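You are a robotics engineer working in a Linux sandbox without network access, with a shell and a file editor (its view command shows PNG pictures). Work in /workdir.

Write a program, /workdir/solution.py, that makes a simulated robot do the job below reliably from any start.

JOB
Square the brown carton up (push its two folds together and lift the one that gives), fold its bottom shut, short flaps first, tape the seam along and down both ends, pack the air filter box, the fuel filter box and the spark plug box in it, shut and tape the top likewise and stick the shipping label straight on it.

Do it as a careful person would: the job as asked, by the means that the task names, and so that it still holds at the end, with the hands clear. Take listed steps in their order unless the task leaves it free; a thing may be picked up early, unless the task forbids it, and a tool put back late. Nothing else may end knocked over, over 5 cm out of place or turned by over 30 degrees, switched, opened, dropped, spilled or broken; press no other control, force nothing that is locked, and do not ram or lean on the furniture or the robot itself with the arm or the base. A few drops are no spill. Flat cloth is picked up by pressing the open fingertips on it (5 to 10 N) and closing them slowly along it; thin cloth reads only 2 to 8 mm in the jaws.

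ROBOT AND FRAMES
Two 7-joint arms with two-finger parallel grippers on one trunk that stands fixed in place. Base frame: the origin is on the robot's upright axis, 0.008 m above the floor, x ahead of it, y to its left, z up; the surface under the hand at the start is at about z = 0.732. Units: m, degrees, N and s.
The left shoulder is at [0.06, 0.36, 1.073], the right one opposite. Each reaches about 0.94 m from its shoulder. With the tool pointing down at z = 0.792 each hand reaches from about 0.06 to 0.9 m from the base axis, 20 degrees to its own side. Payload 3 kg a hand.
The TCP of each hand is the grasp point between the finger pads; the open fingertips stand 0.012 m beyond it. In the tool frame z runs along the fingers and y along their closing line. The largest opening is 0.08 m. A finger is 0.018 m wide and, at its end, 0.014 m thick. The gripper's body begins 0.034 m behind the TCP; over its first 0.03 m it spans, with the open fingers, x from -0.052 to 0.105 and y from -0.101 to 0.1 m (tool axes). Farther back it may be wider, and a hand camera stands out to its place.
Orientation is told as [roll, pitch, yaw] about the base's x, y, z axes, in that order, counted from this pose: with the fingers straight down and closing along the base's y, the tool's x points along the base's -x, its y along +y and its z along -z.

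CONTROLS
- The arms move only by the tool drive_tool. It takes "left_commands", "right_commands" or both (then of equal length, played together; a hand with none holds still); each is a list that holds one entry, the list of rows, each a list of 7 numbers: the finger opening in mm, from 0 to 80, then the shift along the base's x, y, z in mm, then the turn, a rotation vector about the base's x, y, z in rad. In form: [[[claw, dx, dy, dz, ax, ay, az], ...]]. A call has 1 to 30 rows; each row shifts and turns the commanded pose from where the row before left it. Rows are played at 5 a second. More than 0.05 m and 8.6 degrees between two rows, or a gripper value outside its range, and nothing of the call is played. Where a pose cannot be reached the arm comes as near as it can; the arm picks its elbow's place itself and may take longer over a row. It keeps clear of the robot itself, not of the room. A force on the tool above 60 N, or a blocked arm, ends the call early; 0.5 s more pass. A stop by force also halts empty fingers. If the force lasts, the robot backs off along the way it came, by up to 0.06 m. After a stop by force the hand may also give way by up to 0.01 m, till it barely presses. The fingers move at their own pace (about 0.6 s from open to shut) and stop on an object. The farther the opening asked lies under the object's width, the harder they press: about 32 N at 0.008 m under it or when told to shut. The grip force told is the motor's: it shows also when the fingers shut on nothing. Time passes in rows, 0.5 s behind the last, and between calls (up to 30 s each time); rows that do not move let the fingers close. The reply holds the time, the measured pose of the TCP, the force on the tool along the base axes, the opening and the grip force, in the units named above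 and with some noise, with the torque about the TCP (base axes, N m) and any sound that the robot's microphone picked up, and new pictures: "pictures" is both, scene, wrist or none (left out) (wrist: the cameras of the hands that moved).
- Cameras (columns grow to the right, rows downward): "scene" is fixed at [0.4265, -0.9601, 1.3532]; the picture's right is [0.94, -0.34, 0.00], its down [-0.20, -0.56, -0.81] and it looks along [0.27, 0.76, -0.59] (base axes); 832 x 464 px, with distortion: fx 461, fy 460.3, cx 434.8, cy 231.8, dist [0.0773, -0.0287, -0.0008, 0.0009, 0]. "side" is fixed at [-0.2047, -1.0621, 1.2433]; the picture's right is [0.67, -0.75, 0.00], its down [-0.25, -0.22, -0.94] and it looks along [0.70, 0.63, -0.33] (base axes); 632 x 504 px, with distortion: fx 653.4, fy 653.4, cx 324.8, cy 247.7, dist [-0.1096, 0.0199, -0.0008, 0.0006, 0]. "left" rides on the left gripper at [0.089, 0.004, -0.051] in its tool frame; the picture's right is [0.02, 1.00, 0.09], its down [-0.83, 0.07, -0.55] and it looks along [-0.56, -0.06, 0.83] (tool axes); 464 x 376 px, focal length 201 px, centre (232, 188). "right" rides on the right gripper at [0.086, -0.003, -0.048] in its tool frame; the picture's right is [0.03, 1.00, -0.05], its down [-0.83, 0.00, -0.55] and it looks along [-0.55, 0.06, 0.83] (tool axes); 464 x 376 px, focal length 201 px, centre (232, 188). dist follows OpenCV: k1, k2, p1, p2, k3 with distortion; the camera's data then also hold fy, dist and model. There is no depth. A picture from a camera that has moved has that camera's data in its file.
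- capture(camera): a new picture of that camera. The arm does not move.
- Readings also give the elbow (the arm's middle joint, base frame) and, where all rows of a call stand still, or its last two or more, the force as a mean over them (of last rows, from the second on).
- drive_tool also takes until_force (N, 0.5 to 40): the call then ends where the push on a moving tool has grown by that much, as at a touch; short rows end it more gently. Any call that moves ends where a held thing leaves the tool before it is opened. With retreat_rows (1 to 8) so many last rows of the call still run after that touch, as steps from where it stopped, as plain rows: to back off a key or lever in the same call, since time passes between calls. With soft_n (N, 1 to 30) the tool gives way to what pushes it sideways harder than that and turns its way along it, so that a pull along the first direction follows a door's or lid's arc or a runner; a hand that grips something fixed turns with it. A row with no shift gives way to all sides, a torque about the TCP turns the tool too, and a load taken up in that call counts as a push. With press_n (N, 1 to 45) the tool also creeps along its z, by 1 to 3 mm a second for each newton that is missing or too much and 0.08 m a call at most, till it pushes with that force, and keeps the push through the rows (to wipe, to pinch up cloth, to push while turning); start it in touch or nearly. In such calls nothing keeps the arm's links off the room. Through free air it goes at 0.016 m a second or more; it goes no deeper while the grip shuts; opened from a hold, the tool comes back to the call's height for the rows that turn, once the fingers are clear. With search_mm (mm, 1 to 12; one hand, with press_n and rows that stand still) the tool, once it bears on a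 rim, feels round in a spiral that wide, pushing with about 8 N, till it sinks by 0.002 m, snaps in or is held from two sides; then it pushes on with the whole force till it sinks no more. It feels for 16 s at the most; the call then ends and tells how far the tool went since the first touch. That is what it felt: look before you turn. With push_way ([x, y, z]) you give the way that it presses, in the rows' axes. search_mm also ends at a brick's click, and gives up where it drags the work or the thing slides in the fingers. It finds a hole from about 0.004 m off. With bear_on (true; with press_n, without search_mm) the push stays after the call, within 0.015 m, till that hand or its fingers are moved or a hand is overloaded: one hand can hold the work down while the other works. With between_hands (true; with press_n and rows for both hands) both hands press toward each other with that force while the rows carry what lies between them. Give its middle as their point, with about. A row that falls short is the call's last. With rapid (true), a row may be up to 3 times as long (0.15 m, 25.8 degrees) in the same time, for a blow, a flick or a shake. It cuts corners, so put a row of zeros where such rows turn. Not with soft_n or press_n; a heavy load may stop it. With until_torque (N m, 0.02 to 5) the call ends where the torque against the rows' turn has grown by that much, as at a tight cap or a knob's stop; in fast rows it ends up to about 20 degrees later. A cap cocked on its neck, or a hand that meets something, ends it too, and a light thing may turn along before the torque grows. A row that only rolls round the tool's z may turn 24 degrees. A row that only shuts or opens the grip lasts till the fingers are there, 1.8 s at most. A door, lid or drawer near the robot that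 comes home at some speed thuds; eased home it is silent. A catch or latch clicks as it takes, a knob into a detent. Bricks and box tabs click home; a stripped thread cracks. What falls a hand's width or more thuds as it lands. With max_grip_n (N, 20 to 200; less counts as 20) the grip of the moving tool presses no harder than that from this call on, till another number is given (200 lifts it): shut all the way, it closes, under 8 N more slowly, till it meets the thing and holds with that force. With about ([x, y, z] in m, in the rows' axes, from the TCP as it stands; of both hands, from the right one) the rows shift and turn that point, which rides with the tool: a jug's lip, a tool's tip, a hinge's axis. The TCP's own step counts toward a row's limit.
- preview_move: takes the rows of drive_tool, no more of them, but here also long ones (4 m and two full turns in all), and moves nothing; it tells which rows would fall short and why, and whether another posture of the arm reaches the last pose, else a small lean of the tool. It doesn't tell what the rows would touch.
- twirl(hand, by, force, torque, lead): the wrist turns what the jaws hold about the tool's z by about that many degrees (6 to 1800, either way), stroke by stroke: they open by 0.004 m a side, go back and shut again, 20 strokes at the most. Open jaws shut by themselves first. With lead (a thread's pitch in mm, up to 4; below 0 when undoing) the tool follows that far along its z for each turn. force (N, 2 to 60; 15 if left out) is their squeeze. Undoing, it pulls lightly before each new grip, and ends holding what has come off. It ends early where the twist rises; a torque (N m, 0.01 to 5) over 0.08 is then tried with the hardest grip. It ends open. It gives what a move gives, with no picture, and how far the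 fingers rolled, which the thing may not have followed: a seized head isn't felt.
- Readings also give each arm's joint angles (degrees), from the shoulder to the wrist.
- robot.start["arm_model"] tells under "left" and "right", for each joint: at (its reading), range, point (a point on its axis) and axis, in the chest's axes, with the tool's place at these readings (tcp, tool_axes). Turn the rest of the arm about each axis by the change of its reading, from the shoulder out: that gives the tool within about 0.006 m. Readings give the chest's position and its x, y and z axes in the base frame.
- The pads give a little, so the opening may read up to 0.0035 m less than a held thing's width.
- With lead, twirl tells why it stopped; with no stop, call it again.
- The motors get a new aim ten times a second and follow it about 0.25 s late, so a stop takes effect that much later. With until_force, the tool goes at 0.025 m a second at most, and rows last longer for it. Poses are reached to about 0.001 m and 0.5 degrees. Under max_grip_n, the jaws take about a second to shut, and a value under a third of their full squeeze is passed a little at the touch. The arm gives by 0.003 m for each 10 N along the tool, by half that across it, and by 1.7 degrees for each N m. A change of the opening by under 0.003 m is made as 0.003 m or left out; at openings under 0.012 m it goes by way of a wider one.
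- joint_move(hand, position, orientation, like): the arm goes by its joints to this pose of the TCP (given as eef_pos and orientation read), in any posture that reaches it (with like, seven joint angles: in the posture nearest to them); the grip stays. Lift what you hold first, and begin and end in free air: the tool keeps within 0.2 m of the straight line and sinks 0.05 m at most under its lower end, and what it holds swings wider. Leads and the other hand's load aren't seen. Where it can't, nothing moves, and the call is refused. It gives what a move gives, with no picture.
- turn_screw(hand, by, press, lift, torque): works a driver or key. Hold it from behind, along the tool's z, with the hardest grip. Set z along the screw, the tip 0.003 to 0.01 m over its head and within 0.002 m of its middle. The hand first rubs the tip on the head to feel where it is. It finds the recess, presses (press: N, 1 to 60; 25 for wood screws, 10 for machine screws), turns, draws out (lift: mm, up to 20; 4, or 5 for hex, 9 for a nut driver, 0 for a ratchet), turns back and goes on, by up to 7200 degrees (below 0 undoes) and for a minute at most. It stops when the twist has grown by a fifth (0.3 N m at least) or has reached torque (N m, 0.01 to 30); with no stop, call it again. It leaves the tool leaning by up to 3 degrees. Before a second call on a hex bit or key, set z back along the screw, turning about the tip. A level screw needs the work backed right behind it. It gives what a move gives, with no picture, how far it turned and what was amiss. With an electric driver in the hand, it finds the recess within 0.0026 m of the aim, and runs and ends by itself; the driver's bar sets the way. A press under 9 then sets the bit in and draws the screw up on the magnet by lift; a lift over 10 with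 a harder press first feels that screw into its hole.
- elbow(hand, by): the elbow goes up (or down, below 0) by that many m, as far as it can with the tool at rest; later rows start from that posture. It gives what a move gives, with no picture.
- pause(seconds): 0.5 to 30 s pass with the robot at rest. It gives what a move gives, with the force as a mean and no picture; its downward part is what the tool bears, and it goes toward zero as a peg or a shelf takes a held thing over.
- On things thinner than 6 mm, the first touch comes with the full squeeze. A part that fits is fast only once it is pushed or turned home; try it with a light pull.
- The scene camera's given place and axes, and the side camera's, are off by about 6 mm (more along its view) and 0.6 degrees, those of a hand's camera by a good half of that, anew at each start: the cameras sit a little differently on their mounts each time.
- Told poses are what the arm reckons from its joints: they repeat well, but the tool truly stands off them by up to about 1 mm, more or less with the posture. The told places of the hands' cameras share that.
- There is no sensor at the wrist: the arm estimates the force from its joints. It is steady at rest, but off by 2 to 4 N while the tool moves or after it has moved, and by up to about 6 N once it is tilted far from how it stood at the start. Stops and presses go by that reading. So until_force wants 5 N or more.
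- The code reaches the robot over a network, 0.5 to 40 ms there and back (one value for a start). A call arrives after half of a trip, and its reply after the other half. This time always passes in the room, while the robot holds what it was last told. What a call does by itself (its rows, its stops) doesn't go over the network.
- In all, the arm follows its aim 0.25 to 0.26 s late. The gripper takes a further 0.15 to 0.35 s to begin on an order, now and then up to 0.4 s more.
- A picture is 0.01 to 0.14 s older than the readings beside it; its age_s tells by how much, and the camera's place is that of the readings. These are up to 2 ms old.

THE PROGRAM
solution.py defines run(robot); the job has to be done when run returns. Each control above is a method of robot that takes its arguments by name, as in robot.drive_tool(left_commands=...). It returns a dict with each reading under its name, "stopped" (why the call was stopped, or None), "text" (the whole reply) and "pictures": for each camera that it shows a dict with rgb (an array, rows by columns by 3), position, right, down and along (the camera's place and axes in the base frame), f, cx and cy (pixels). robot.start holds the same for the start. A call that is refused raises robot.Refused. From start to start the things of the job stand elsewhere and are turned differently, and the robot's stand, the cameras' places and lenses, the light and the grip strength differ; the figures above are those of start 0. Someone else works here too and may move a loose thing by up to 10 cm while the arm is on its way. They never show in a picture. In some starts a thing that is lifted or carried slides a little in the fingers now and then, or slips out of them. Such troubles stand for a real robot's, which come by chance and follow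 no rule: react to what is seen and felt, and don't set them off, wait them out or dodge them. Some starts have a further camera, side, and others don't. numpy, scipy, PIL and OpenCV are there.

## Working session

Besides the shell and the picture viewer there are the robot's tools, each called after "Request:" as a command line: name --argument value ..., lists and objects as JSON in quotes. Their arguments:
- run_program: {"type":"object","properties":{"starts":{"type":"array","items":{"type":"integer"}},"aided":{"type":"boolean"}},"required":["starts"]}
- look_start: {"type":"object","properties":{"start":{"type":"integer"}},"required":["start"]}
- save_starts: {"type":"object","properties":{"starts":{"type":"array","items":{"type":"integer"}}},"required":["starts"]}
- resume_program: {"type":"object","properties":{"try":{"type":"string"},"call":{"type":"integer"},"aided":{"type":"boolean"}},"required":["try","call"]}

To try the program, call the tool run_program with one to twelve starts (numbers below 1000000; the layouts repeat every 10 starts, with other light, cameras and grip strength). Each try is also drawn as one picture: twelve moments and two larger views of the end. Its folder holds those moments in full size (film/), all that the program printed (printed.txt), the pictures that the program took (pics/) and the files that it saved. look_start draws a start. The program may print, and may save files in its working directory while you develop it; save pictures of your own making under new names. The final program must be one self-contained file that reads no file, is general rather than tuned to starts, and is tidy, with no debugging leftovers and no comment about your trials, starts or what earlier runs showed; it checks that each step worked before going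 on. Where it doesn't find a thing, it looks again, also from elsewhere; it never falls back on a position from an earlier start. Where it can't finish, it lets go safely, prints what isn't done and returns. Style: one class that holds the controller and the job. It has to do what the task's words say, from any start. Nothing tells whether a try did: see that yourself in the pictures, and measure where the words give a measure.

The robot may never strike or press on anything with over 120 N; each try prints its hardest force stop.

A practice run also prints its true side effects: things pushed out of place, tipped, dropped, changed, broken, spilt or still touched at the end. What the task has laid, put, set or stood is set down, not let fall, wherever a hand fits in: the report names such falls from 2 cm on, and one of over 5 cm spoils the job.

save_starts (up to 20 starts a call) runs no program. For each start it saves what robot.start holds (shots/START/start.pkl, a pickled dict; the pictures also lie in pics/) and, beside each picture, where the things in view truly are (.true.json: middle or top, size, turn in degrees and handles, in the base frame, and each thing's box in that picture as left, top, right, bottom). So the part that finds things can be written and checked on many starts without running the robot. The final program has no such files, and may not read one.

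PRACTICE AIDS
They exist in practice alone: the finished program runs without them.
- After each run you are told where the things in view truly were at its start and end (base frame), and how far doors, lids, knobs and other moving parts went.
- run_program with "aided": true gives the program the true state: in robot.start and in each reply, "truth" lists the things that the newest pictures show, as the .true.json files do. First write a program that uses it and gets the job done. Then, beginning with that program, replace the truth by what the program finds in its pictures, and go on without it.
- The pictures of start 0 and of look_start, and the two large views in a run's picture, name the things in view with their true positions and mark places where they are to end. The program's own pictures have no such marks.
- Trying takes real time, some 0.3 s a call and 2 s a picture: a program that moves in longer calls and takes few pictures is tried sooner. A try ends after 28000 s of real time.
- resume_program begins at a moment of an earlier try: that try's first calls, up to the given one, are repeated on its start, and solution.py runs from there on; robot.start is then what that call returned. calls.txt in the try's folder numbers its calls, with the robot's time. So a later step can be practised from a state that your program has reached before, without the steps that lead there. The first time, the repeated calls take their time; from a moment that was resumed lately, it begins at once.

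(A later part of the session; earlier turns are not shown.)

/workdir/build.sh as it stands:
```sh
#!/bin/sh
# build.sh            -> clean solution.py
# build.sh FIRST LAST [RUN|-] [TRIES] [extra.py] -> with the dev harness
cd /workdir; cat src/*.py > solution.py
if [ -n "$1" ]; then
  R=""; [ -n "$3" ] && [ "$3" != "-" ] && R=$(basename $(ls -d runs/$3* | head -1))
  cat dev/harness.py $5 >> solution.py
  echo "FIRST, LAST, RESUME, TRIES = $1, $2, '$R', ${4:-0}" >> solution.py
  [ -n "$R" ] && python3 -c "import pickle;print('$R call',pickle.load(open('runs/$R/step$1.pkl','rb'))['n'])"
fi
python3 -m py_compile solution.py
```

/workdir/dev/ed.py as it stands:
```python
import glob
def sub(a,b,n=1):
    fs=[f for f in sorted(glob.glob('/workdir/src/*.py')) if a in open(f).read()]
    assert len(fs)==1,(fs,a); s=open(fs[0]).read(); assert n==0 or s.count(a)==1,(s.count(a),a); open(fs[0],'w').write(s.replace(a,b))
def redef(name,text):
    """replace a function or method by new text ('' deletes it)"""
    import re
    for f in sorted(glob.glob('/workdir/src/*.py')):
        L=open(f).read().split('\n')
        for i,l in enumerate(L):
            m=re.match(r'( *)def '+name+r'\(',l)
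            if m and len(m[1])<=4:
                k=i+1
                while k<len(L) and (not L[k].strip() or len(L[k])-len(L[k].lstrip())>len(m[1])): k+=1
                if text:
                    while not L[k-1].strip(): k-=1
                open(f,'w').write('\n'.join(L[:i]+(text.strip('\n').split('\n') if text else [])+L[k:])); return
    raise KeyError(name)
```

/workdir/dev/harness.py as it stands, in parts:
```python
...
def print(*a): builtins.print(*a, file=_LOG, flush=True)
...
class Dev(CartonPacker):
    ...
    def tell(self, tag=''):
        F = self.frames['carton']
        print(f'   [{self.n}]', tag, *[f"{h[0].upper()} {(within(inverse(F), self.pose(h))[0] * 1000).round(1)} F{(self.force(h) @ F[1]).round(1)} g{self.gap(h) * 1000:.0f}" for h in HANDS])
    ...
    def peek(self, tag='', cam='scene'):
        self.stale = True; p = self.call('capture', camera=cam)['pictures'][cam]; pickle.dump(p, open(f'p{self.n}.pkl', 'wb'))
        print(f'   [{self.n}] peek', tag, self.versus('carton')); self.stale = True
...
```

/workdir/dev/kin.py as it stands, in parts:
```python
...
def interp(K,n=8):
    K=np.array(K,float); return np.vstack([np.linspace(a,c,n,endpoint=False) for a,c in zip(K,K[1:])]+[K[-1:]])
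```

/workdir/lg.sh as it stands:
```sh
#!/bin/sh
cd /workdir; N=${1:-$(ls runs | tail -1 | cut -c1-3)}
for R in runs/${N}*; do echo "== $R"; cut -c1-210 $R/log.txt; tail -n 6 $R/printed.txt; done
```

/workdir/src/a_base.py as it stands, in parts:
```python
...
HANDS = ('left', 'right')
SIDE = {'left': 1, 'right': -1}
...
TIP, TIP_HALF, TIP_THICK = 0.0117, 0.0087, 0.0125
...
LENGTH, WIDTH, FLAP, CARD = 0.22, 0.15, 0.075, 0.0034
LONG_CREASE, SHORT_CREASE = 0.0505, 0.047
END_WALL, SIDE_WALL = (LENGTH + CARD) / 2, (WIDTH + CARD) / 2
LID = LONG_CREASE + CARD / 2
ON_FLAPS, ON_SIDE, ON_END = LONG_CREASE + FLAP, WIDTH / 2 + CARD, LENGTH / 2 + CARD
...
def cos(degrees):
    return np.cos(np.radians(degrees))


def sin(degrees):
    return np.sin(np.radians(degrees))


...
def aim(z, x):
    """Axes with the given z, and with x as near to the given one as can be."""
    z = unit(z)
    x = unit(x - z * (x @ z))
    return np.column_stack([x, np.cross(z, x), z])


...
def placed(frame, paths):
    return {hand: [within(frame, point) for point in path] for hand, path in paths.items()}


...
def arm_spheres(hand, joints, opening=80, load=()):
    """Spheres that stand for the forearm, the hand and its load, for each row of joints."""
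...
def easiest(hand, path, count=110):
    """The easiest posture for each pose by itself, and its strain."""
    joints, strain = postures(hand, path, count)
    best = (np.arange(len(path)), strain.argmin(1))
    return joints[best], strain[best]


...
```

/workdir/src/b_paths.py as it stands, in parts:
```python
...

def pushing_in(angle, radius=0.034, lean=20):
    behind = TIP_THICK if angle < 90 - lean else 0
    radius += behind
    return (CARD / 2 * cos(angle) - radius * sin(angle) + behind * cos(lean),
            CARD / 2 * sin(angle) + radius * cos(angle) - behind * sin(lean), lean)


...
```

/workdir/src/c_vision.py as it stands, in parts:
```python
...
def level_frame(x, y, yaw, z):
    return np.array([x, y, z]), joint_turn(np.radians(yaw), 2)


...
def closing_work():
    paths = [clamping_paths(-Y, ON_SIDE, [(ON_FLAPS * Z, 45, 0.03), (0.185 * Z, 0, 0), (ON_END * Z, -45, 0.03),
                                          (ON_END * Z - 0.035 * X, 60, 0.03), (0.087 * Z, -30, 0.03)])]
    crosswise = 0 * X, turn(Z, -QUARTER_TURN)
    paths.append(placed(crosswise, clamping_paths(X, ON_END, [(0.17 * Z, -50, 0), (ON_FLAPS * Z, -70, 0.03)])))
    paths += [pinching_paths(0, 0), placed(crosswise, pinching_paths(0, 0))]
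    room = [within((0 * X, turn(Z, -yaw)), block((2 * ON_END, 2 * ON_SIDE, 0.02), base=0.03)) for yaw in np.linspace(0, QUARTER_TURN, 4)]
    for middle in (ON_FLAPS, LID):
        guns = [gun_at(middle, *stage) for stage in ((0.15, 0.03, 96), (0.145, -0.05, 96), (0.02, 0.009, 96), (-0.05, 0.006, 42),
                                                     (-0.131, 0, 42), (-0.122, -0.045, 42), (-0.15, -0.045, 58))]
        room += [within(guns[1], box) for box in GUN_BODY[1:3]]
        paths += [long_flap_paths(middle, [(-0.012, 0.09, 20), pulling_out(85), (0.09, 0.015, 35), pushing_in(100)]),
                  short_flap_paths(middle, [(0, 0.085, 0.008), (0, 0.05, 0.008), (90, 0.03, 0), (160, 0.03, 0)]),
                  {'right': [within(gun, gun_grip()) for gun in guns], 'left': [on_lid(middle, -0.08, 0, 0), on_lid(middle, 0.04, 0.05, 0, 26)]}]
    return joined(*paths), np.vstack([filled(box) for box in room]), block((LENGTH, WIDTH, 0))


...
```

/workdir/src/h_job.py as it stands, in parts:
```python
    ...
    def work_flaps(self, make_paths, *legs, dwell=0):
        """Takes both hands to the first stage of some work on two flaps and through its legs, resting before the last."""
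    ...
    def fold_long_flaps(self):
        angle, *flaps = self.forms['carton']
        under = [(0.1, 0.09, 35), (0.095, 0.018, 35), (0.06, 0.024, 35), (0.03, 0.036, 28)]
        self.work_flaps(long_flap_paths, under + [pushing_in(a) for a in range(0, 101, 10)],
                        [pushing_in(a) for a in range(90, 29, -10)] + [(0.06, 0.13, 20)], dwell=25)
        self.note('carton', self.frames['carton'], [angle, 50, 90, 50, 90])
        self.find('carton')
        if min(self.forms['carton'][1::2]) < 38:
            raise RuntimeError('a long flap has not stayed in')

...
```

```bash
cd /workdir; cat dev/off.py dev/p1.py; ./lg.sh 051
```

```text
import glob,pickle,json,sys,time,types
exec(''.join(open(f).read() for f in sorted(glob.glob('/workdir/src/*.py'))))
np.set_printoptions(precision=3,suppress=True,linewidth=170)
def save(n,im): cv2.imwrite(f'/workdir/pics/{n}.png',np.ascontiguousarray(im[...,::-1]))
def packer(s=0): return CartonPacker(types.SimpleNamespace(start=pickle.load(open(f'/workdir/shots/{s}/start.pkl','rb'))))
def draw(view,boxes,colour,im=None,k=2):
    im=cv2.resize(view['rgb'],None,fx=k,fy=k,interpolation=cv2.INTER_CUBIC) if im is None else im
    for b in boxes:
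        for a,c in EDGES:
            P=b[0]+np.array([a,c])*b[2]@b[1].T
            if ((P-view['camera'][0])@view['camera'][1][:,2]).min()>0.01:
                p=((project(view,P)+0.5)*k-0.5).round().astype(int); cv2.line(im,p[0].tolist(),p[1].tolist(),(255,0,255),1)
    if colour:
        for p in outline_matches(view,boxes,colour,3)[2]: cv2.circle(im,((p+0.5)*k-0.5).round().astype(int).tolist(),1,(0,255,0),-1)
    return im
def sheet(ims,cols):
    ims=list(ims)+[0*ims[0]]*(-len(ims)%cols); return np.vstack([np.hstack(ims[i:i+cols]) for i in range(0,len(ims),cols)])
T=pickle.load(open('/workdir/dev/truth.pkl','rb'))
def old_views(s):
    j=packer(s); V=[]
    for h in HANDS:
        p0=j.robot.start['pictures'][h]; j.mount[h]=within(inverse(j.pose(h)),(p0['position'],aim(p0['along'],p0['right'])))
        p=pickle.load(open(f'/workdir/runs/003_start{s}/{h[0]}.pkl','rb')); told=(p['position'],aim(p['along'],p['right']))
        V.append(j.developed(dict(p,hand=h,told=told,tool=within(told,inverse(j.mount[h])),gap=0.08,other=np.radians([-60,-20,0,90,0,90,0]))))
    j.table=T[s]['brown carton']['foot_top_z'][0]
    return j,V
def true_pose(th,n):
    t=th.get({'carton':'brown carton','gun':'red tape gun','label':'shipping label','board':'leaflet'}.get(n,n))
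    return t and [*(t['handles'][0] if n=='gun' else t['centre'])[:2],t['yaw']+90*(n in('label','board'))]
exec(open('/workdir/dev/off.py').read())
W=pickle.load(open('/workdir/dev/worlds.pkl','rb'))
def world(s):
    j=packer(s); w=W[s]; j.table=w['table']; j.table_edges=w['table_edges']
    for n,f in w['frames'].items():
        p=place_of(f)
        if n=='label': p[2]=wrap(p[2],0,180)
        if n=='board' and p[0]<0.8: p[0]=1.0
        j.note(n,level_frame(*p,j.table),w.get('forms',{}).get(n))
    return j
def top(j,extra=()):
    im=np.full((300,560,3),255,np.uint8); px=lambda p:(int((0.55-p[1])*350),int((1.2-p[0])*350))
    for c in j.swept:
        h=c[2]-j.table-0.06
        if h<c[3]: cv2.circle(im,px(c),int(350*np.sqrt(c[3]**2-max(h,0)**2)),(225,225,225),-1)
    for n,o in j.table_edges: t=np.cross(Z,n); cv2.line(im,px(n*o-2*t),px(n*o+2*t),(0,0,255),1)
    def box(b,c): cv2.polylines(im,[cv2.convexHull(np.array([px(p) for p in corners(b)]))],True,c,1)
    for b in extra: box(b,(180,180,0))
    for n,B in j.boxes.items():
        for b in (B if n!='carton' else [within(j.frames[n],FLAT_CARTON)]): box(b,(0,0,0))
    box(within(j.squaring_place,FLAT_CARTON),(255,0,0)); box(within(j.work_place,block((LENGTH,WIDTH,0))),(0,160,0))
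    return im
if __name__=='__main__':
    ims=[]
    for s in map(int,sys.argv[1:] or range(10)):
        j=world(s); t0=time.time(); j.choose_places(); t1=time.time()
        print(s,'work',np.round(place_of(j.work_place),3),round(j.burden(j.work_place,*closing_work())[0],2),'sq',np.round(np.subtract(place_of(j.squaring_place),place_of(j.frames['carton'])),3),round(j.burden(j.squaring_place,*squaring_work())[0],2),round(t1-t0),end=' | ')
        old=[]
        for n in (*GOODS,'gun'):
            a=j.awkwardness(n,j.frames[n])
            if a>0.6:
                old+=j.boxes[n]; j.note(n,j.parking_place(n)); print(n[:3],round(a,1),'->',round(j.awkwardness(n,j.frames[n]),1),end=' ')
        print(round(time.time()-t1)); ims.append(top(j,old))
    save('o',sheet(ims,3))
== runs/051_start16
STEP 5 standing it bottom up (call 114, t 229, cpu 0)
  [129] carton v[125, 129] [0.85] [  0.634  -0.136 -79.801] [89.8  0.5 -0.8  0.5  0.2] true th 89.8 at [  0.8  -0.6 125.6] yaw 0.0 tilt 0.0 flaps [0, 0, 0, 0]
STEP 6 turning it lengthwise (call 129, t 262, cpu 1)
  [147] carton v[145, 147] [0.92] [  0.636  -0.136 -10.32 ] [90.1  0.6 -0.5  0.2 -0.1] true th 89.7 at [  0.2  -1.1 125.6] yaw 0.2 tilt 0.0 flaps [0, 0, 0, 0]
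STEP 7 folding the short bottom flaps (call 147, t 295, cpu 1)
  [157] carton v[155, 157] [0.89] [  0.636  -0.135 -10.256] [ 89.6 -51.9  -0.6 -51.2  -0.4] true th 89.3 at [  0.1  -0.9 125.6] yaw 0.1 tilt 0.0 flaps [-52, 0, -51, 0]
fold_short_flaps: a flap does not give
   [164] drive_tool F4  ['left hand out of reach, approached as far as the arm can: row 1 (row 1: the arm would meet the other arm; short by 0.006 m and 0.0 degrees)']
Traceback (most recent call last):
  File "solution.py", line 1417, in run
    try: self.attempt(*step, **({'tries': TRIES} if TRIES else {}))
         ~~~~~~~~~~~~^^^^^^^^^^^^^^^^^^^^^^^^^^^^^^^^^^^^^^^^^^^^^^
  File "solution.py", line 1160, in attempt
    raise RuntimeError(trouble) from None
RuntimeError: a flap does not give
```

View /workdir/start0/pics/000_scene.png

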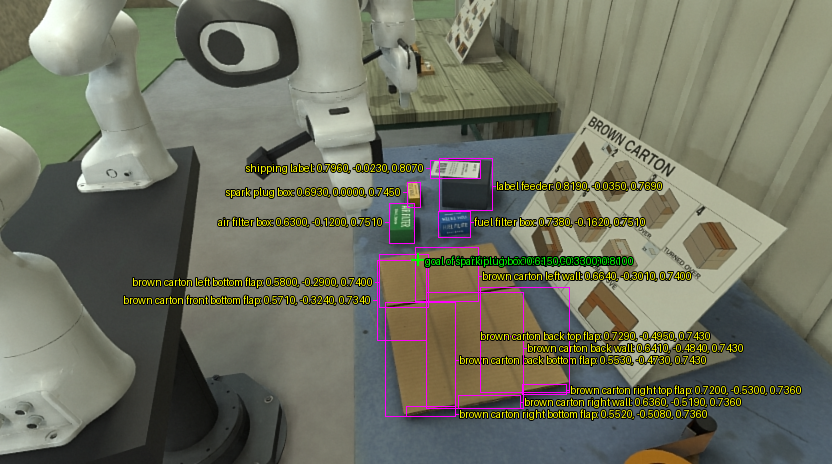

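```bash
cd /workdir && cat > /tmp/e.py <<'EOF'
exec(open('/workdir/dev/ed.py').read())
redef('short_flap_paths','''
def short_flap_paths(middle, stages):
    """Both fingertips of each hand on a short flap. Stages: (its angle, distance from its crease, gap)."""
    paths = {hand: [] for hand in HANDS}
    for (hand, leans), (angle, radius, gap) in itertools.product((('left', (25, 35, 20)), ('right', (-8, 5, 10))), stages):
        out, lean = -SIDE[hand] * X, np.interp(angle, (0, 100, 160), leans)
        axes = aim(-cos(lean) * Z - sin(lean) * out, out)
        along, off = cos(angle) * Z - sin(angle) * out, cos(angle) * out + sin(angle) * Z
        touch = END_WALL * out + (middle + SHORT_CREASE) * Z + radius * along + (CARD / 2 + gap) * off
        edge = TIP_HALF * np.clip((angle + lean - 90) / 15, -1, 1)
        paths[hand].append((touch - axes @ [edge, 0, TIP], axes, 30))
    return paths
''')
EOF
python3 /tmp/e.py; cat > dev/c1.py <<'EOF'
exec(open('/workdir/dev/off.py').read())
def dist(a,b): return (np.linalg.norm(a[:,None,:3]-b[:,:3],axis=-1)-a[:,None,3]-b[:,3]).min()
SPOTS=((0.635,-0.135,-10),(0.687,-0.037,-17.5),(0.665,0.037,-15),(0.62,-0.162,-2.5),(0.665,-0.175,-15))
def check(paths,spots=SPOTS):
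  for P in spots:
    p=placed(level_frame(*P,0.74),paths); Q={h:easiest(h,p[h]) for h in HANDS}
    D=[dist(a,b) for a,b in zip(*[arm_spheres(h,Q[h][0]) for h in HANDS])]
    print(P,'D',(np.array(D)*1000).round(),'sL',Q['left'][1].round(1),'sR',Q['right'][1].round(1))
if __name__=='__main__':
  for m in (ON_FLAPS,LID): check(short_flap_paths(m,[(0,0.1,0.01)]+[(a, np.interp(a, (0, 90), (0.05, 0.03)), 0) for a in range(0,161,20)]))
EOF
python3 dev/c1.py
```

```text
(0.635, -0.135, -10) D [29. 34. 25. 32. 36. 36. 19. 40. 35. 31.] sL [0. 0. 0. 0. 0. 0. 0. 0. 0. 0.] sR [0. 0. 0. 0. 0. 0. 0. 0. 0. 0.]
(0.687, -0.037, -17.5) D [58. 49. 36. 37. 38. 44. 56. 46. 42. 42.] sL [0. 0. 0. 0. 0. 0. 0. 0. 0. 0.] sR [0.  0.  0.  0.  0.  0.  0.  0.  0.  0.3]
(0.665, 0.037, -15) D [390.  47.  39.  39.  40.  45.  46.  51.  47. 397.] sL [0. 0. 0. 0. 0. 0. 0. 0. 0. 0.] sR [inf 0.  0.  0.  0.  0.  0.  0.  0.5 inf]
(0.62, -0.162, -2.5) D [13. 18. 11.  6.  1. -1. -4.  5. 23. 20.] sL [0. 0. 0. 0. 0. 0. 0. 0. 0. 0.] sR [0. 0. 0. 0. 0. 0. 0. 0. 0. 0.]
(0.665, -0.175, -15) D [26. 31. 30. 28. 32. 40. 49. 38. 30. 25.] sL [0. 0. 0. 0. 0. 0. 0. 0. 0. 0.] sR [0. 0. 0. 0. 0. 0. 0. 0. 0. 0.]
(0.635, -0.135, -10) D [43. 47. 46. 28. 20.  9.  5. 19. 42. 40.] sL [0. 0. 0. 0. 0. 0. 0. 0. 0. 0.] sR [0. 0. 0. 0. 0. 0. 0. 0. 0. 0.]
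(0.687, -0.037, -17.5) D [63. 54. 47. 44. 45. 42. 22. 51. 47. 45.] sL [0. 0. 0. 0. 0. 0. 0. 0. 0. 0.] sR [0.  0.  0.  0.  0.  0.  0.  0.  0.  0.3]
(0.665, 0.037, -15) D [ 65.  57.  50.  46.  31.  52.  34.  19.  46. 399.] sL [0. 0. 0. 0. 0. 0. 0. 0. 0. 0.] sR [0.1 0.  0.  0.  0.  0.  0.  0.  0.4 inf]
(0.62, -0.162, -2.5) D [33. 21.  9. -1. -6. -8. -4. -7. 11. 31.] sL [0. 0. 0. 0. 0. 0. 0. 0. 0. 0.] sR [0. 0. 0. 0. 0. 0. 0. 0. 0. 0.]
(0.665, -0.175, -15) D [47. 44. 44. 44. 43. 36. 29. 48. 46. 40.] sL [0. 0. 0. 0. 0. 0. 0. 0. 0. 0.] sR [0. 0. 0. 0. 0. 0. 0. 0. 0. 0.]
```

```bash
cd /workdir && ./build.sh 7 8 051 1
```

```text
051_start16 call 147
```

Request:
resume_program --try "051_start16" --call 147 --aided true

```text
start 16: the program ran to its end; ended at 453 s after 35 calls; force stops 0; side effects: none; picture: runs/052_start16/film.png
truly, at the start (base frame, m): brown carton middle [0.703, -0.138, 0.747], turned -86.0 degrees; air filter box middle [0.68, 0.252, 0.765], turned 167.0 degrees; brown carton inside top [0.658, -0.141, 0.824], turned -86.0 degrees; fuel filter box middle [0.796, 0.106, 0.765], turned 158.0 degrees; spark plug box middle [0.667, 0.14, 0.759], turned 64.0 degrees; shipping label middle [0.857, 0.215, 0.821], turned -112.0 degrees; brown carton back bottom flap middle [0.625, -0.294, 0.756], turned to 0.0 degrees (shut 90.0, open 0.0); brown carton right bottom flap middle [0.632, -0.328, 0.75], turned to -0.0 degrees (shut 90.0, open 0.0); brown carton back wall middle [0.714, -0.287, 0.756], turned to 178.0 degrees (shut 90.0, open 0.0); brown carton right wall middle [0.716, -0.322, 0.75], turned to 2.0 degrees (shut 90.0, open 0.0); brown carton front bottom flap middle [0.614, -0.144, 0.747], turned to 0.0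 degrees (shut 90.0, open 0.0); brown carton left bottom flap middle [0.616, -0.109, 0.754], turned to 0.0 degrees (shut 90.0, open 0.0); brown carton back top flap middle [0.802, -0.281, 0.756], turned to 0.0 degrees (shut 90.0, open 0.0); brown carton left wall middle [0.7, -0.103, 0.754], turned to 2.0 degrees (shut 90.0, open 0.0); brown carton right top flap middle [0.801, -0.316, 0.75], turned to -0.0 degrees (shut 90.0, open 0.0); label feeder middle [0.881, 0.205, 0.783], turned -112.0 degrees
truly, at the end (base frame, m): brown carton middle [0.62, -0.229, 0.872], turned -10.0 degrees; air filter box middle [0.68, 0.252, 0.765], turned 167.0 degrees; brown carton inside top [0.634, -0.154, 0.917], turned -10.0 degrees; fuel filter box middle [0.654, 0.364, 0.765], turned 159.0 degrees; spark plug box middle [0.759, 0.342, 0.759], turned 64.0 degrees; shipping label middle [0.857, 0.215, 0.821], turned -112.0 degrees; brown carton front bottom flap middle [0.626, -0.199, 0.945], turned to 53.4 degrees (shut 90.0, open 0.0); brown carton back bottom flap middle [0.646, -0.108, 0.947], turned to 50.7 degrees (shut 90.0, open 0.0); brown carton left bottom flap middle [0.563, -0.142, 0.915], turned to 95.8 degrees (shut 90.0, open 0.0); brown carton back wall middle [0.651, -0.079, 0.872], turned to 91.5 degrees (shut 90.0, open 0.0); brown carton right bottom flap middle [0.709, -0.166, 0.917], turned to 92.6 degrees (shut 90.0, open 0.0); brown carton left wall middle [0.526, -0.134, 0.872], turned to 88.5 degrees (shut 90.0, open 0.0); brown carton right wall middle [0.746, -0.174, 0.872], turned to 88.5 degrees (shut 90.0, open 0.0); brown carton front top flap middle [0.621, -0.229, 0.783], turned to 0.3 degrees (shut 90.0, open 0.0); brown carton back top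 flap middle [0.651, -0.08, 0.783], turned to 1.7 degrees (shut 90.0, open 0.0); brown carton left top flap middle [0.526, -0.134, 0.787], turned to -0.0 degrees (shut 90.0, open 0.0)
truly, parts that move: brown carton back bottom flap turns from 90 (shut) to 0 (open) degrees: 0 at the start, -87.3 to 86.7 on the way, 50.7 at the end; brown carton right bottom flap turns from 90 (shut) to 0 (open) degrees: -0 at the start, -0 to 152.3 on the way, 92.6 at the end; brown carton back wall turns from 90 (shut) to 0 (open) degrees: 178 at the start, 88.1 to 178 on the way, 91.5 at the end; brown carton right wall turns from 90 (shut) to 0 (open) degrees: 2 at the start, 2 to 91.9 on the way, 88.5 at the end; brown carton front bottom flap turns from 90 (shut) to 0 (open) degrees: 0 at the start, -87.5 to 90.5 on the way, 53.4 at the end; brown carton left bottom flap turns from 90 (shut) to 0 (open) degrees: 0 at the start, 0 to 157.4 on the way, 95.8 at the end; brown carton back top flap turns from 90 (shut) to 0 (open) degrees: 0 at the start, 0 to 9 on the way, 1.7 at the end; brown carton left wall turns from 90 (shut) to 0 (open) degrees: 2 at the start, 2 to 91.9 on the way, 88.5 at the end
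```

```bash
cd /workdir && ./lg.sh
```

```text
== runs/052_start16
STEP 7 folding the short bottom flaps (call 147, t 295, cpu 0)
  [157] carton v[155, 157] [0.9] [  0.636  -0.135 -10.451] [ 90.  -51.9  -0.7 -51.3  -0.5] true th 89.9 at [ -0.1  -0.9 125.6] yaw 0.1 tilt 0.0 flaps [-52, 0, -51, 0]
  [173] carton v[171, 173] [0.88] [ 0.639 -0.137 -9.999] [ 89.5 -51.5  92.2 -52.   95.9] true th 89.3 at [  0.    0.  125.5] yaw 0.0 tilt 0.0 flaps [-51, 93, -51, 96]
STEP 8 folding the long bottom flaps (call 173, t 406, cpu 1)
  [182] carton v[180, 182] [0.81, 0.81] [  0.636  -0.153 -10.223] [89.  55.1 90.6 52.7 90. ] true th 88.5 at [  0.3  -0.9 125.5] yaw -0.0 tilt 0.0 flaps [53, 93, 51, 96]
END (call 182, t 453, cpu 2)
```

```bash
cd /workdir && cat > dev/x2.py <<'EOF'
_move = Dev.move
def move(self, paths, **k):
    if len(paths) == 2 and len(paths['left']) > 12:
        for i in range(len(paths['left'])):
            _move(self, {h: p[i:i + 1] for h, p in paths.items()}, **k); self.tell(); self.peek()
        return False
    return _move(self, paths, **k)
Dev.move = move
EOF
./build.sh 8 8 052 1 dev/x2.py
```

```text
052_start16 call 173
```

Request:
resume_program --try "052_start16" --call 173 --aided true

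```text
start 16: the program ran to its end; ended at 461 s after 38 calls; force stops 0; side effects: none; picture: runs/053_start16/film.png
truly, at the start (base frame, m): brown carton middle [0.703, -0.138, 0.747], turned -86.0 degrees; air filter box middle [0.68, 0.252, 0.765], turned 167.0 degrees; brown carton inside top [0.658, -0.141, 0.824], turned -86.0 degrees; fuel filter box middle [0.796, 0.106, 0.765], turned 158.0 degrees; spark plug box middle [0.667, 0.14, 0.759], turned 64.0 degrees; shipping label middle [0.857, 0.215, 0.821], turned -112.0 degrees; brown carton back bottom flap middle [0.625, -0.294, 0.756], turned to 0.0 degrees (shut 90.0, open 0.0); brown carton right bottom flap middle [0.632, -0.328, 0.75], turned to -0.0 degrees (shut 90.0, open 0.0); brown carton back wall middle [0.714, -0.287, 0.756], turned to 178.0 degrees (shut 90.0, open 0.0); brown carton right wall middle [0.716, -0.322, 0.75], turned to 2.0 degrees (shut 90.0, open 0.0); brown carton front bottom flap middle [0.614, -0.144, 0.747], turned to 0.0 degrees (shut 90.0, open 0.0); brown carton left bottom flap middle [0.616, -0.109, 0.754], turned to 0.0 degrees (shut 90.0, open 0.0); brown carton back top flap middle [0.802, -0.281, 0.756], turned to 0.0 degrees (shut 90.0, open 0.0); brown carton left wall middle [0.7, -0.103, 0.754], turned to 2.0 degrees (shut 90.0, open 0.0); brown carton right top flap middle [0.801, -0.316, 0.75], turned to -0.0 degrees (shut 90.0, open 0.0); label feeder middle [0.881, 0.205, 0.783], turned -112.0 degrees
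truly, at the end (base frame, m): brown carton middle [0.62, -0.228, 0.872], turned -10.0 degrees; air filter box middle [0.68, 0.252, 0.765], turned 167.0 degrees; fuel filter box middle [0.654, 0.364, 0.765], turned 159.0 degrees; spark plug box middle [0.759, 0.342, 0.759], turned 64.0 degrees; shipping label middle [0.857, 0.215, 0.821], turned -112.0 degrees; brown carton front bottom flap middle [0.625, -0.198, 0.946], turned to 53.4 degrees (shut 90.0, open 0.0); brown carton back bottom flap middle [0.647, -0.107, 0.948], turned to 49.2 degrees (shut 90.0, open 0.0); brown carton left bottom flap middle [0.563, -0.142, 0.915], turned to 95.8 degrees (shut 90.0, open 0.0); brown carton back wall middle [0.652, -0.078, 0.872], turned to 92.2 degrees (shut 90.0, open 0.0); brown carton right bottom flap middle [0.709, -0.165, 0.917], turned to 92.6 degrees (shut 90.0, open 0.0); brown carton left wall middle [0.526, -0.134, 0.872], turned to 87.8 degrees (shut 90.0, open 0.0); brown carton right wall middle [0.746, -0.173, 0.872], turned to 87.8 degrees (shut 90.0, open 0.0); brown carton front top flap middle [0.62, -0.228, 0.783], turned to 0.2 degrees (shut 90.0, open 0.0); brown carton back top flap middle [0.652, -0.079, 0.783], turned to 0.6 degrees (shut 90.0, open 0.0); brown carton left top flap middle [0.526, -0.134, 0.787], turned to -0.0 degrees (shut 90.0, open 0.0); brown carton right top flap middle [0.746, -0.173, 0.787], turned to 0.0 degrees (shut 90.0, open 0.0)
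truly, parts that move: brown carton back bottom flap turns from 90 (shut) to 0 (open) degrees: 0 at the start, -87.3 to 85.2 on the way, 49.2 at the end; brown carton right bottom flap turns from 90 (shut) to 0 (open) degrees: -0 at the start, -0 to 152.3 on the way, 92.6 at the end; brown carton back wall turns from 90 (shut) to 0 (open) degrees: 178 at the start, 90 to 178 on the way, 92.2 at the end; brown carton right wall turns from 90 (shut) to 0 (open) degrees: 2 at the start, 2 to 90 on the way, 87.8 at the end; brown carton front bottom flap turns from 90 (shut) to 0 (open) degrees: 0 at the start, -87.5 to 90.5 on the way, 53.4 at the end; brown carton left bottom flap turns from 90 (shut) to 0 (open) degrees: 0 at the start, 0 to 157.4 on the way, 95.8 at the end; brown carton back top flap turns from 90 (shut) to 0 (open) degrees: 0 at the start, -7.8 to 9.4 on the way, 0.6 at the end; brown carton left wall turns from 90 (shut) to 0 (open) degrees: 2 at the start, 2 to 90 on the way, 87.8 at the end
```

```bash
cd /workdir && ./lg.sh
```

```text
== runs/053_start16
STEP 8 folding the long bottom flaps (call 173, t 406, cpu 0)
   [176]  L [  0.3 215.8 252.6] F[ 2.1  1.  -2. ] g80 R [   0.  -216.4  252.7] F[ 0.2  0.7 -1.5] g80
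   [177] peek  true th 89.3 at [  0.    0.  125.6] yaw 0.0 tilt 0.0 flaps [-51, 93, -51, 96]
   [178]  L [ -0.1 211.  181.1] F[ 1.1  1.5 -1.2] g80 R [  -0.3 -211.6  180.1] F[ 0.8  0.7 -1.5] g80
   [179] peek  true th 89.3 at [  0.    0.  125.5] yaw 0.0 tilt 0.0 flaps [-51, 93, -51, 96]
   [180]  L [  0.1 177.5 187.8] F[2.5 5.5 1.1] g80 R [  -0.1 -177.1  188. ] F[ 0.1 -3.1  0.8] g80
   [181] peek  true th 89.3 at [  0.    0.  125.6] yaw 0.0 tilt 0.0 flaps [-50, 93, -50, 96]
   [182]  L [  0.9 149.9 208. ] F[-0.5  8.1  3.9] g80 R [  -0.2 -147.9  205. ] F[ 0.4 -3.2  0.7] g80
   [183] peek  true th 89.2 at [  0.1 -13.3 125.6] yaw -0.1 tilt 0.0 flaps [-3, 93, -32, 96]
   [184]  L [  1.1 134.5 219.5] F[1.5 7.6 5.3] g80 R [  -0.4 -132.6  214.9] F[ 0.8 -3.4 -2.3] g80
   [185] peek  true th 88.3 at [ -0.1 -25.4 125.5] yaw 0.0 tilt 0.0 flaps [30, 93, -25, 96]
   [186]  L [  1.6 126.2 222.3] F[1.  6.9 9. ] g80 R [  -0.5 -125.5  215.3] F[ 0.7 -3.9 -2.4] g80
   [187] peek  true th 88.2 at [  0.  -25.9 125.5] yaw 0.2 tilt 0.0 flaps [37, 93, -18, 96]
   [188]  L [  1.8 118.7 222.5] F[-2.3  9.7 11.9] g80 R [  -0.2 -118.   214.2] F[ 1.7 -4.4 -2.3] g80
   [189] peek  true th 88.1 at [ -0.2 -30.7 125.5] yaw 0.1 tilt 0.2 flaps [46, 93, -16, 96]
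   [190]  L [  0.7 109.  210.9] F[1.1 3.6 1.3] g80 R [   0.4 -109.7  210.7] F[ 0.9 -3.   0. ] g80
   [191] peek  true th 88.0 at [  0.7 -26.9 125.5] yaw 0.1 tilt 0.0 flaps [51, 93, -4, 96]
   [192]  L [  0.4 102.2 208.2] F[1.8 3.8 3.3] g80 R [  -0.1 -102.6  207.7] F[ 0.7 -3.9  0.6] g80
   [193] peek  true th 87.9 at [  0.1 -22.7 125.6] yaw 0.0 tilt 0.2 flaps [54, 93, 12, 96]
   [194]  L [  0.6  95.6 204. ] F[1.1 2.5 5.3] g80 R [  0.1 -96.1 201.9] F[-0.  -3.5  1.9] g80
   [195] peek  true th 87.9 at [  0.5 -19.8 125.5] yaw 0.1 tilt 0.0 flaps [60, 93, 27, 96]
   [196]  L [  0.8  90.  198.4] F[-1.   2.7  7.9] g80 R [ -0.1 -91.8 196. ] F[ 1.2 -2.7  2.6] g80
   [197] peek  true th 87.8 at [  0.3 -18.7 125.5] yaw 0.1 tilt 0.1 flaps [66, 93, 40, 96]
   [198]  L [  0.8  86.4 192.7] F[-1.5  2.4  9.9] g80 R [  0.2 -87.2 189.6] F[ 0.1 -2.4  4.1] g80
   [199] peek  true th 87.9 at [  0.4 -17.  125.5] yaw 0.1 tilt 0.1 flaps [73, 93, 51, 96]
   [200]  L [  0.8  83.3 187.6] F[ 0.6  1.  10.8] g80 R [  0.1 -85.2 184.2] F[ 1.3 -0.5  4. ] g80
   [201] peek  true th 87.9 at [  0.5 -16.1 125.4] yaw 0.1 tilt 0.3 flaps [79, 93, 60, 96]
   [202]  L [  0.9  82.1 182.7] F[ 0.6  0.6 14. ] g80 R [ -0.1 -82.8 178.2] F[1.2 0.4 4.2] g80
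   [203] peek  true th 87.9 at [  0.6 -15.  125.2] yaw -0.0 tilt 0.2 flaps [86, 93, 69, 96]
   [204]  L [  0.8  80.9 178.1] F[ 2.7 -1.9 14.8] g80 R [ -0.1 -82.2 173.8] F[2.2 3.2 7.1] g80
   [205] peek  true th 87.8 at [  0.5 -14.4 125.2] yaw 0.0 tilt 0.3 flaps [90, 93, 81, 96]
  [211] carton v[209, 211] [0.83, 0.83] [ 0.636 -0.153 -9.914] [87.9 55.3 90.1 51.  90. ] true th 87.8 at [  0.   -0.6 125.5] yaw -0.1 tilt 0.0 flaps [53, 93, 49, 96]
END (call 211, t 461, cpu 1)
```

```bash
cd /workdir && cat > /tmp/e.py <<'EOF'
exec(open('/workdir/dev/ed.py').read())
redef('pushing_in','''
def pushing_in(angle):
    lean = np.interp(angle, (20, 70), (45, 28))
    behind = TIP_THICK if angle < 90 - lean else 0
    radius = np.interp(angle, (-20, 10), (0.052, 0.04)) + behind
    return (CARD / 2 * cos(angle) - radius * sin(angle) + behind * cos(lean),
            CARD / 2 * sin(angle) + radius * cos(angle) - behind * sin(lean), lean)
''')
sub('''        under = [(0.1, 0.09, 35), (0.095, 0.018, 35), (0.06, 0.024, 35), (0.03, 0.036, 28)]
        self.work_flaps(long_flap_paths, under + [pushing_in(a) for a in range(0, 101, 10)],
                        [pushing_in(a) for a in range(90, 29, -10)] + [(0.06, 0.13, 20)], dwell=25)
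''','''        fold = [pushing_in(a) for a in np.linspace(min(flaps[::2]) - 12, 98, 16)]
        self.work_flaps(long_flap_paths, [(fold[0][0] + 0.03, 0.09, 45), (fold[0][0] + 0.02, *fold[0][1:])] + fold,
                        [pushing_in(a) for a in range(90, 29, -10)] + [(0.05, 0.12, 30)], dwell=25)
''')
sub("(0.09, 0.015, 35), pushing_in(100)","(0.09, 0.018, 45), pushing_in(100)")
EOF
python3 /tmp/e.py; ./build.sh 8 8 052 1 dev/x2.py; cat dev/gun.py dev/e20.py dev/e22.py
```

```text
052_start16 call 173
ROLLER = np.array([0.235, -0.030, 0.0])
def pick_gun(b, gam=8):
    g = dict(handles=[[0.669, -0.677, 0.775]], yaw=24); Hd = np.array(g['handles'][0]); G = rot(Z, g['yaw']); a = G[:, 0]
    t = np.radians(gam); R = frame(-np.cos(t) * Z + np.sin(t) * a, -a); P = Hd + 0.03 * a
    jmq(b, 'right', P + 0.2 * Z, R); b.go(right=(P + 0.06 * Z, R, 60)); b.go(right=(P, R, 60), step=0.01)
    b.go(right=(P, R, 0), hold=2); b.go(right=(P + 0.1 * Z, R, 0), step=0.02)
    b.S.update(gp=G.T @ (P - Hd), gR=G.T @ R, home=(Hd, G))
def gun_pose(b, roller, t, psi):
    c, s = np.cos(np.radians(psi)), np.sin(np.radians(psi)); a = -(c * t + s * Z); n = -s * t + c * Z
    G = np.column_stack([a, n, np.cross(a, n)])
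    return roller + G @ (b.S['gp'] - ROLLER), G @ b.S['gR'], 0
def pics(b, n, cams='scene,right,left'):
    brief(b, n); carton_frame(b, n, cam=cams, name=n)
def roller(b):
    p, R = b.pose('right'); G = R @ b.S['gR'].T; r = p - G @ (b.S['gp'] - ROLLER) - b.S['H']; t = b.S['t']
    return np.array([r @ t, r @ np.cross(Z, t), r[2]]), np.degrees(np.arctan2(-G[2, 0], -G[:, 0] @ t))
def rep(b, n):
    r, psi = roller(b); o = b.last
    print(f'[{b.n}]', n, 'roller', (r * 1000).round(1), 'psi', round(psi, 1), 'F', o['right_ft_force'], 'T', o['right_ft_torque'], 'gap', o['right_finger_gap'], o['right_grasp_force'], 'L', o['left_ft_force'], o['left_eef_pos'][2])
def look(b, h, eye, target, up=-Z):
    Rc = np.column_stack([[0, 1, 0], [-0.83, 0, -0.555], [-0.555, 0, 0.83]]); pc = np.array([0.088, 0, -0.05])
    al = unit(np.array(target) - eye); dn = unit(np.array(up) - al * (al @ np.array(up)))
    Rt = np.column_stack([np.cross(dn, al), dn, al]) @ Rc.T
    u, _, vt = np.linalg.svd(Rt); Rt = u @ vt
    return np.array(eye) - Rt @ pc, Rt
def run(robot):
    b = Bot(robot); restore(b, '032_start16', 80); zt = 0.746
    C, R, th = carton_frame(b); u = R[:, 0]; H = C + 0.0522 * Z; t = -u; w = np.cross(Z, u)
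    GP = lambda s, dz, psi: gun_pose(b, H + t * s + dz * Z, t, psi)
    jmq(b, 'left', H + 0.08 * t + 0.1 * Z, frame(-Z, t)); b.go(left=(H + 0.08 * t - 0.001 * Z, None, 80), step=0.008, hold=1)
    pick_gun(b)
    b.go(right=[([0.75, -0.45, 0.92], rot(Z, -90) @ b.S['gR']), GP(-0.16, 0.04, 96)])
    b.go(right=GP(-0.15, -0.05, 96), hold=2); pics(b, 'a', 'scene'); assert b.last['right_finger_gap'] > 0.01
    mark(b, 'ready', H=H, t=t)
    b.go(right=GP(-0.119, -0.05, 96), step=0.004, hold=2); rep(b, 'wall')
    b.go(right=GP(-0.119, -0.004, 96), step=0.005, hold=2); rep(b, 'up')
    b.go(right=[GP(-0.122, 0.005, 96), GP(-0.119, 0.012, 96), GP(-0.110, 0.013, 96), GP(-0.105, 0.009, 96), GP(-0.02, 0.009, 96)], step=0.005, hold=2); rep(b, 'top')
    b.go(left=[(H + 0.08 * t + 0.05 * Z, None, 80), (H + 0.08 * t + 0.06 * Z + 0.2 * w, None, 80)], step=0.015)
    b.go(right=[GP(-0.02 + 0.07 * k, 0.009 - 0.003 * k, 96 - 54 * k) for k in np.linspace(0, 1, 25)], hold=2); rep(b, 'top')
    Rh = frame(-Z * np.cos(0.45) - w * np.sin(0.45), -w); Ph = H - 0.04 * t + 0.05 * w
    jmq(b, 'left', Ph + 0.12 * w + 0.07 * Z, Rh); b.go(left=(Ph + 0.04 * Z, Rh, 80)); b.go(left=(Ph + 0.005 * Z, Rh, 80), step=0.005, hold=2)
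    pics(b, 'b', 'scene,left'); mark(b, 'held')
    b.go(right=GP(0.112, 0.006, 42), step=0.005, hold=2); rep(b, 'end')
    b.go(right=[GP(0.122, 0.008, 42), GP(0.131, 0.004, 42), GP(0.131, -0.006, 42)], step=0.003, hold=2); rep(b, 'corner')
    for dz in (-0.012, -0.03, -0.045):
        b.go(right=GP(0.122, dz, 42), step=0.004, hold=2); rep(b, f'dz {dz}')
    pics(b, 'c', 'scene'); mark(b, 'down')
    for psi in (48, 54, 60, 66):
        b.go(right=GP(0.124, -0.045, psi), step=0.004, ang=2, hold=2); rep(b, f'psi {psi}')
        if np.linalg.norm(b.last['right_ft_torque']) > 1.6: break
    pics(b, 'd', 'scene'); mark(b, 'tilted')
def run(robot):
    b = Bot(robot); restore(b, '037_start16', 112); H, t = b.S['H'], b.S['t']; w = np.cross(t, Z)
    GP = lambda s, dz, psi: gun_pose(b, H + t * s + dz * Z, t, psi)
    b.go(right=GP(0.16, -0.045, 60), step=0.005, hold=2); rep(b, 'off')
    b.go(left=[(b.cmd['left'][0] + 0.05 * Z, None), (b.cmd['left'][0] + 0.07 * Z + 0.2 * Y - 0.1 * X, None)], step=0.02)
    b.go(right=[GP(0.16, 0.04, 60), GP(0.0, 0.05, 90)]); b.go(right=(b.cmd['right'][0] - 0.15 * w, None))
    Hd, G = b.S['home']; P = Hd + G @ b.S['gp']; R = G @ b.S['gR']
    b.go(right=[([0.75, -0.45, 0.95], rot(Z, -90) @ b.S['gR']), (P + 0.1 * Z, R)]); b.go(right=(P + 0.001 * Z, R), step=0.01); rep(b, 'home')
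    b.go(right=(P, R, 60), hold=2); b.go(right=(P + 0.2 * Z, R, 80)); b.snap('right', 'g')
    jmq(b, 'left', H + 0.15 * t + 0.03 * Z, frame(-Z - 0.3 * t, t)); b.snap('left', 'near')
    b.go(left=(H + 0.1 * t + 0.25 * w + 0.1 * Z, None))
    jmq(b, 'right', H - 0.10 * t + 0.03 * Z, frame(-Z, -t)); b.snap('right', 'far')
    b.go(right=(H - 0.2 * w + 0.1 * Z, None))
    carton_frame(b, name='s'); mark(b, 'taped')
```

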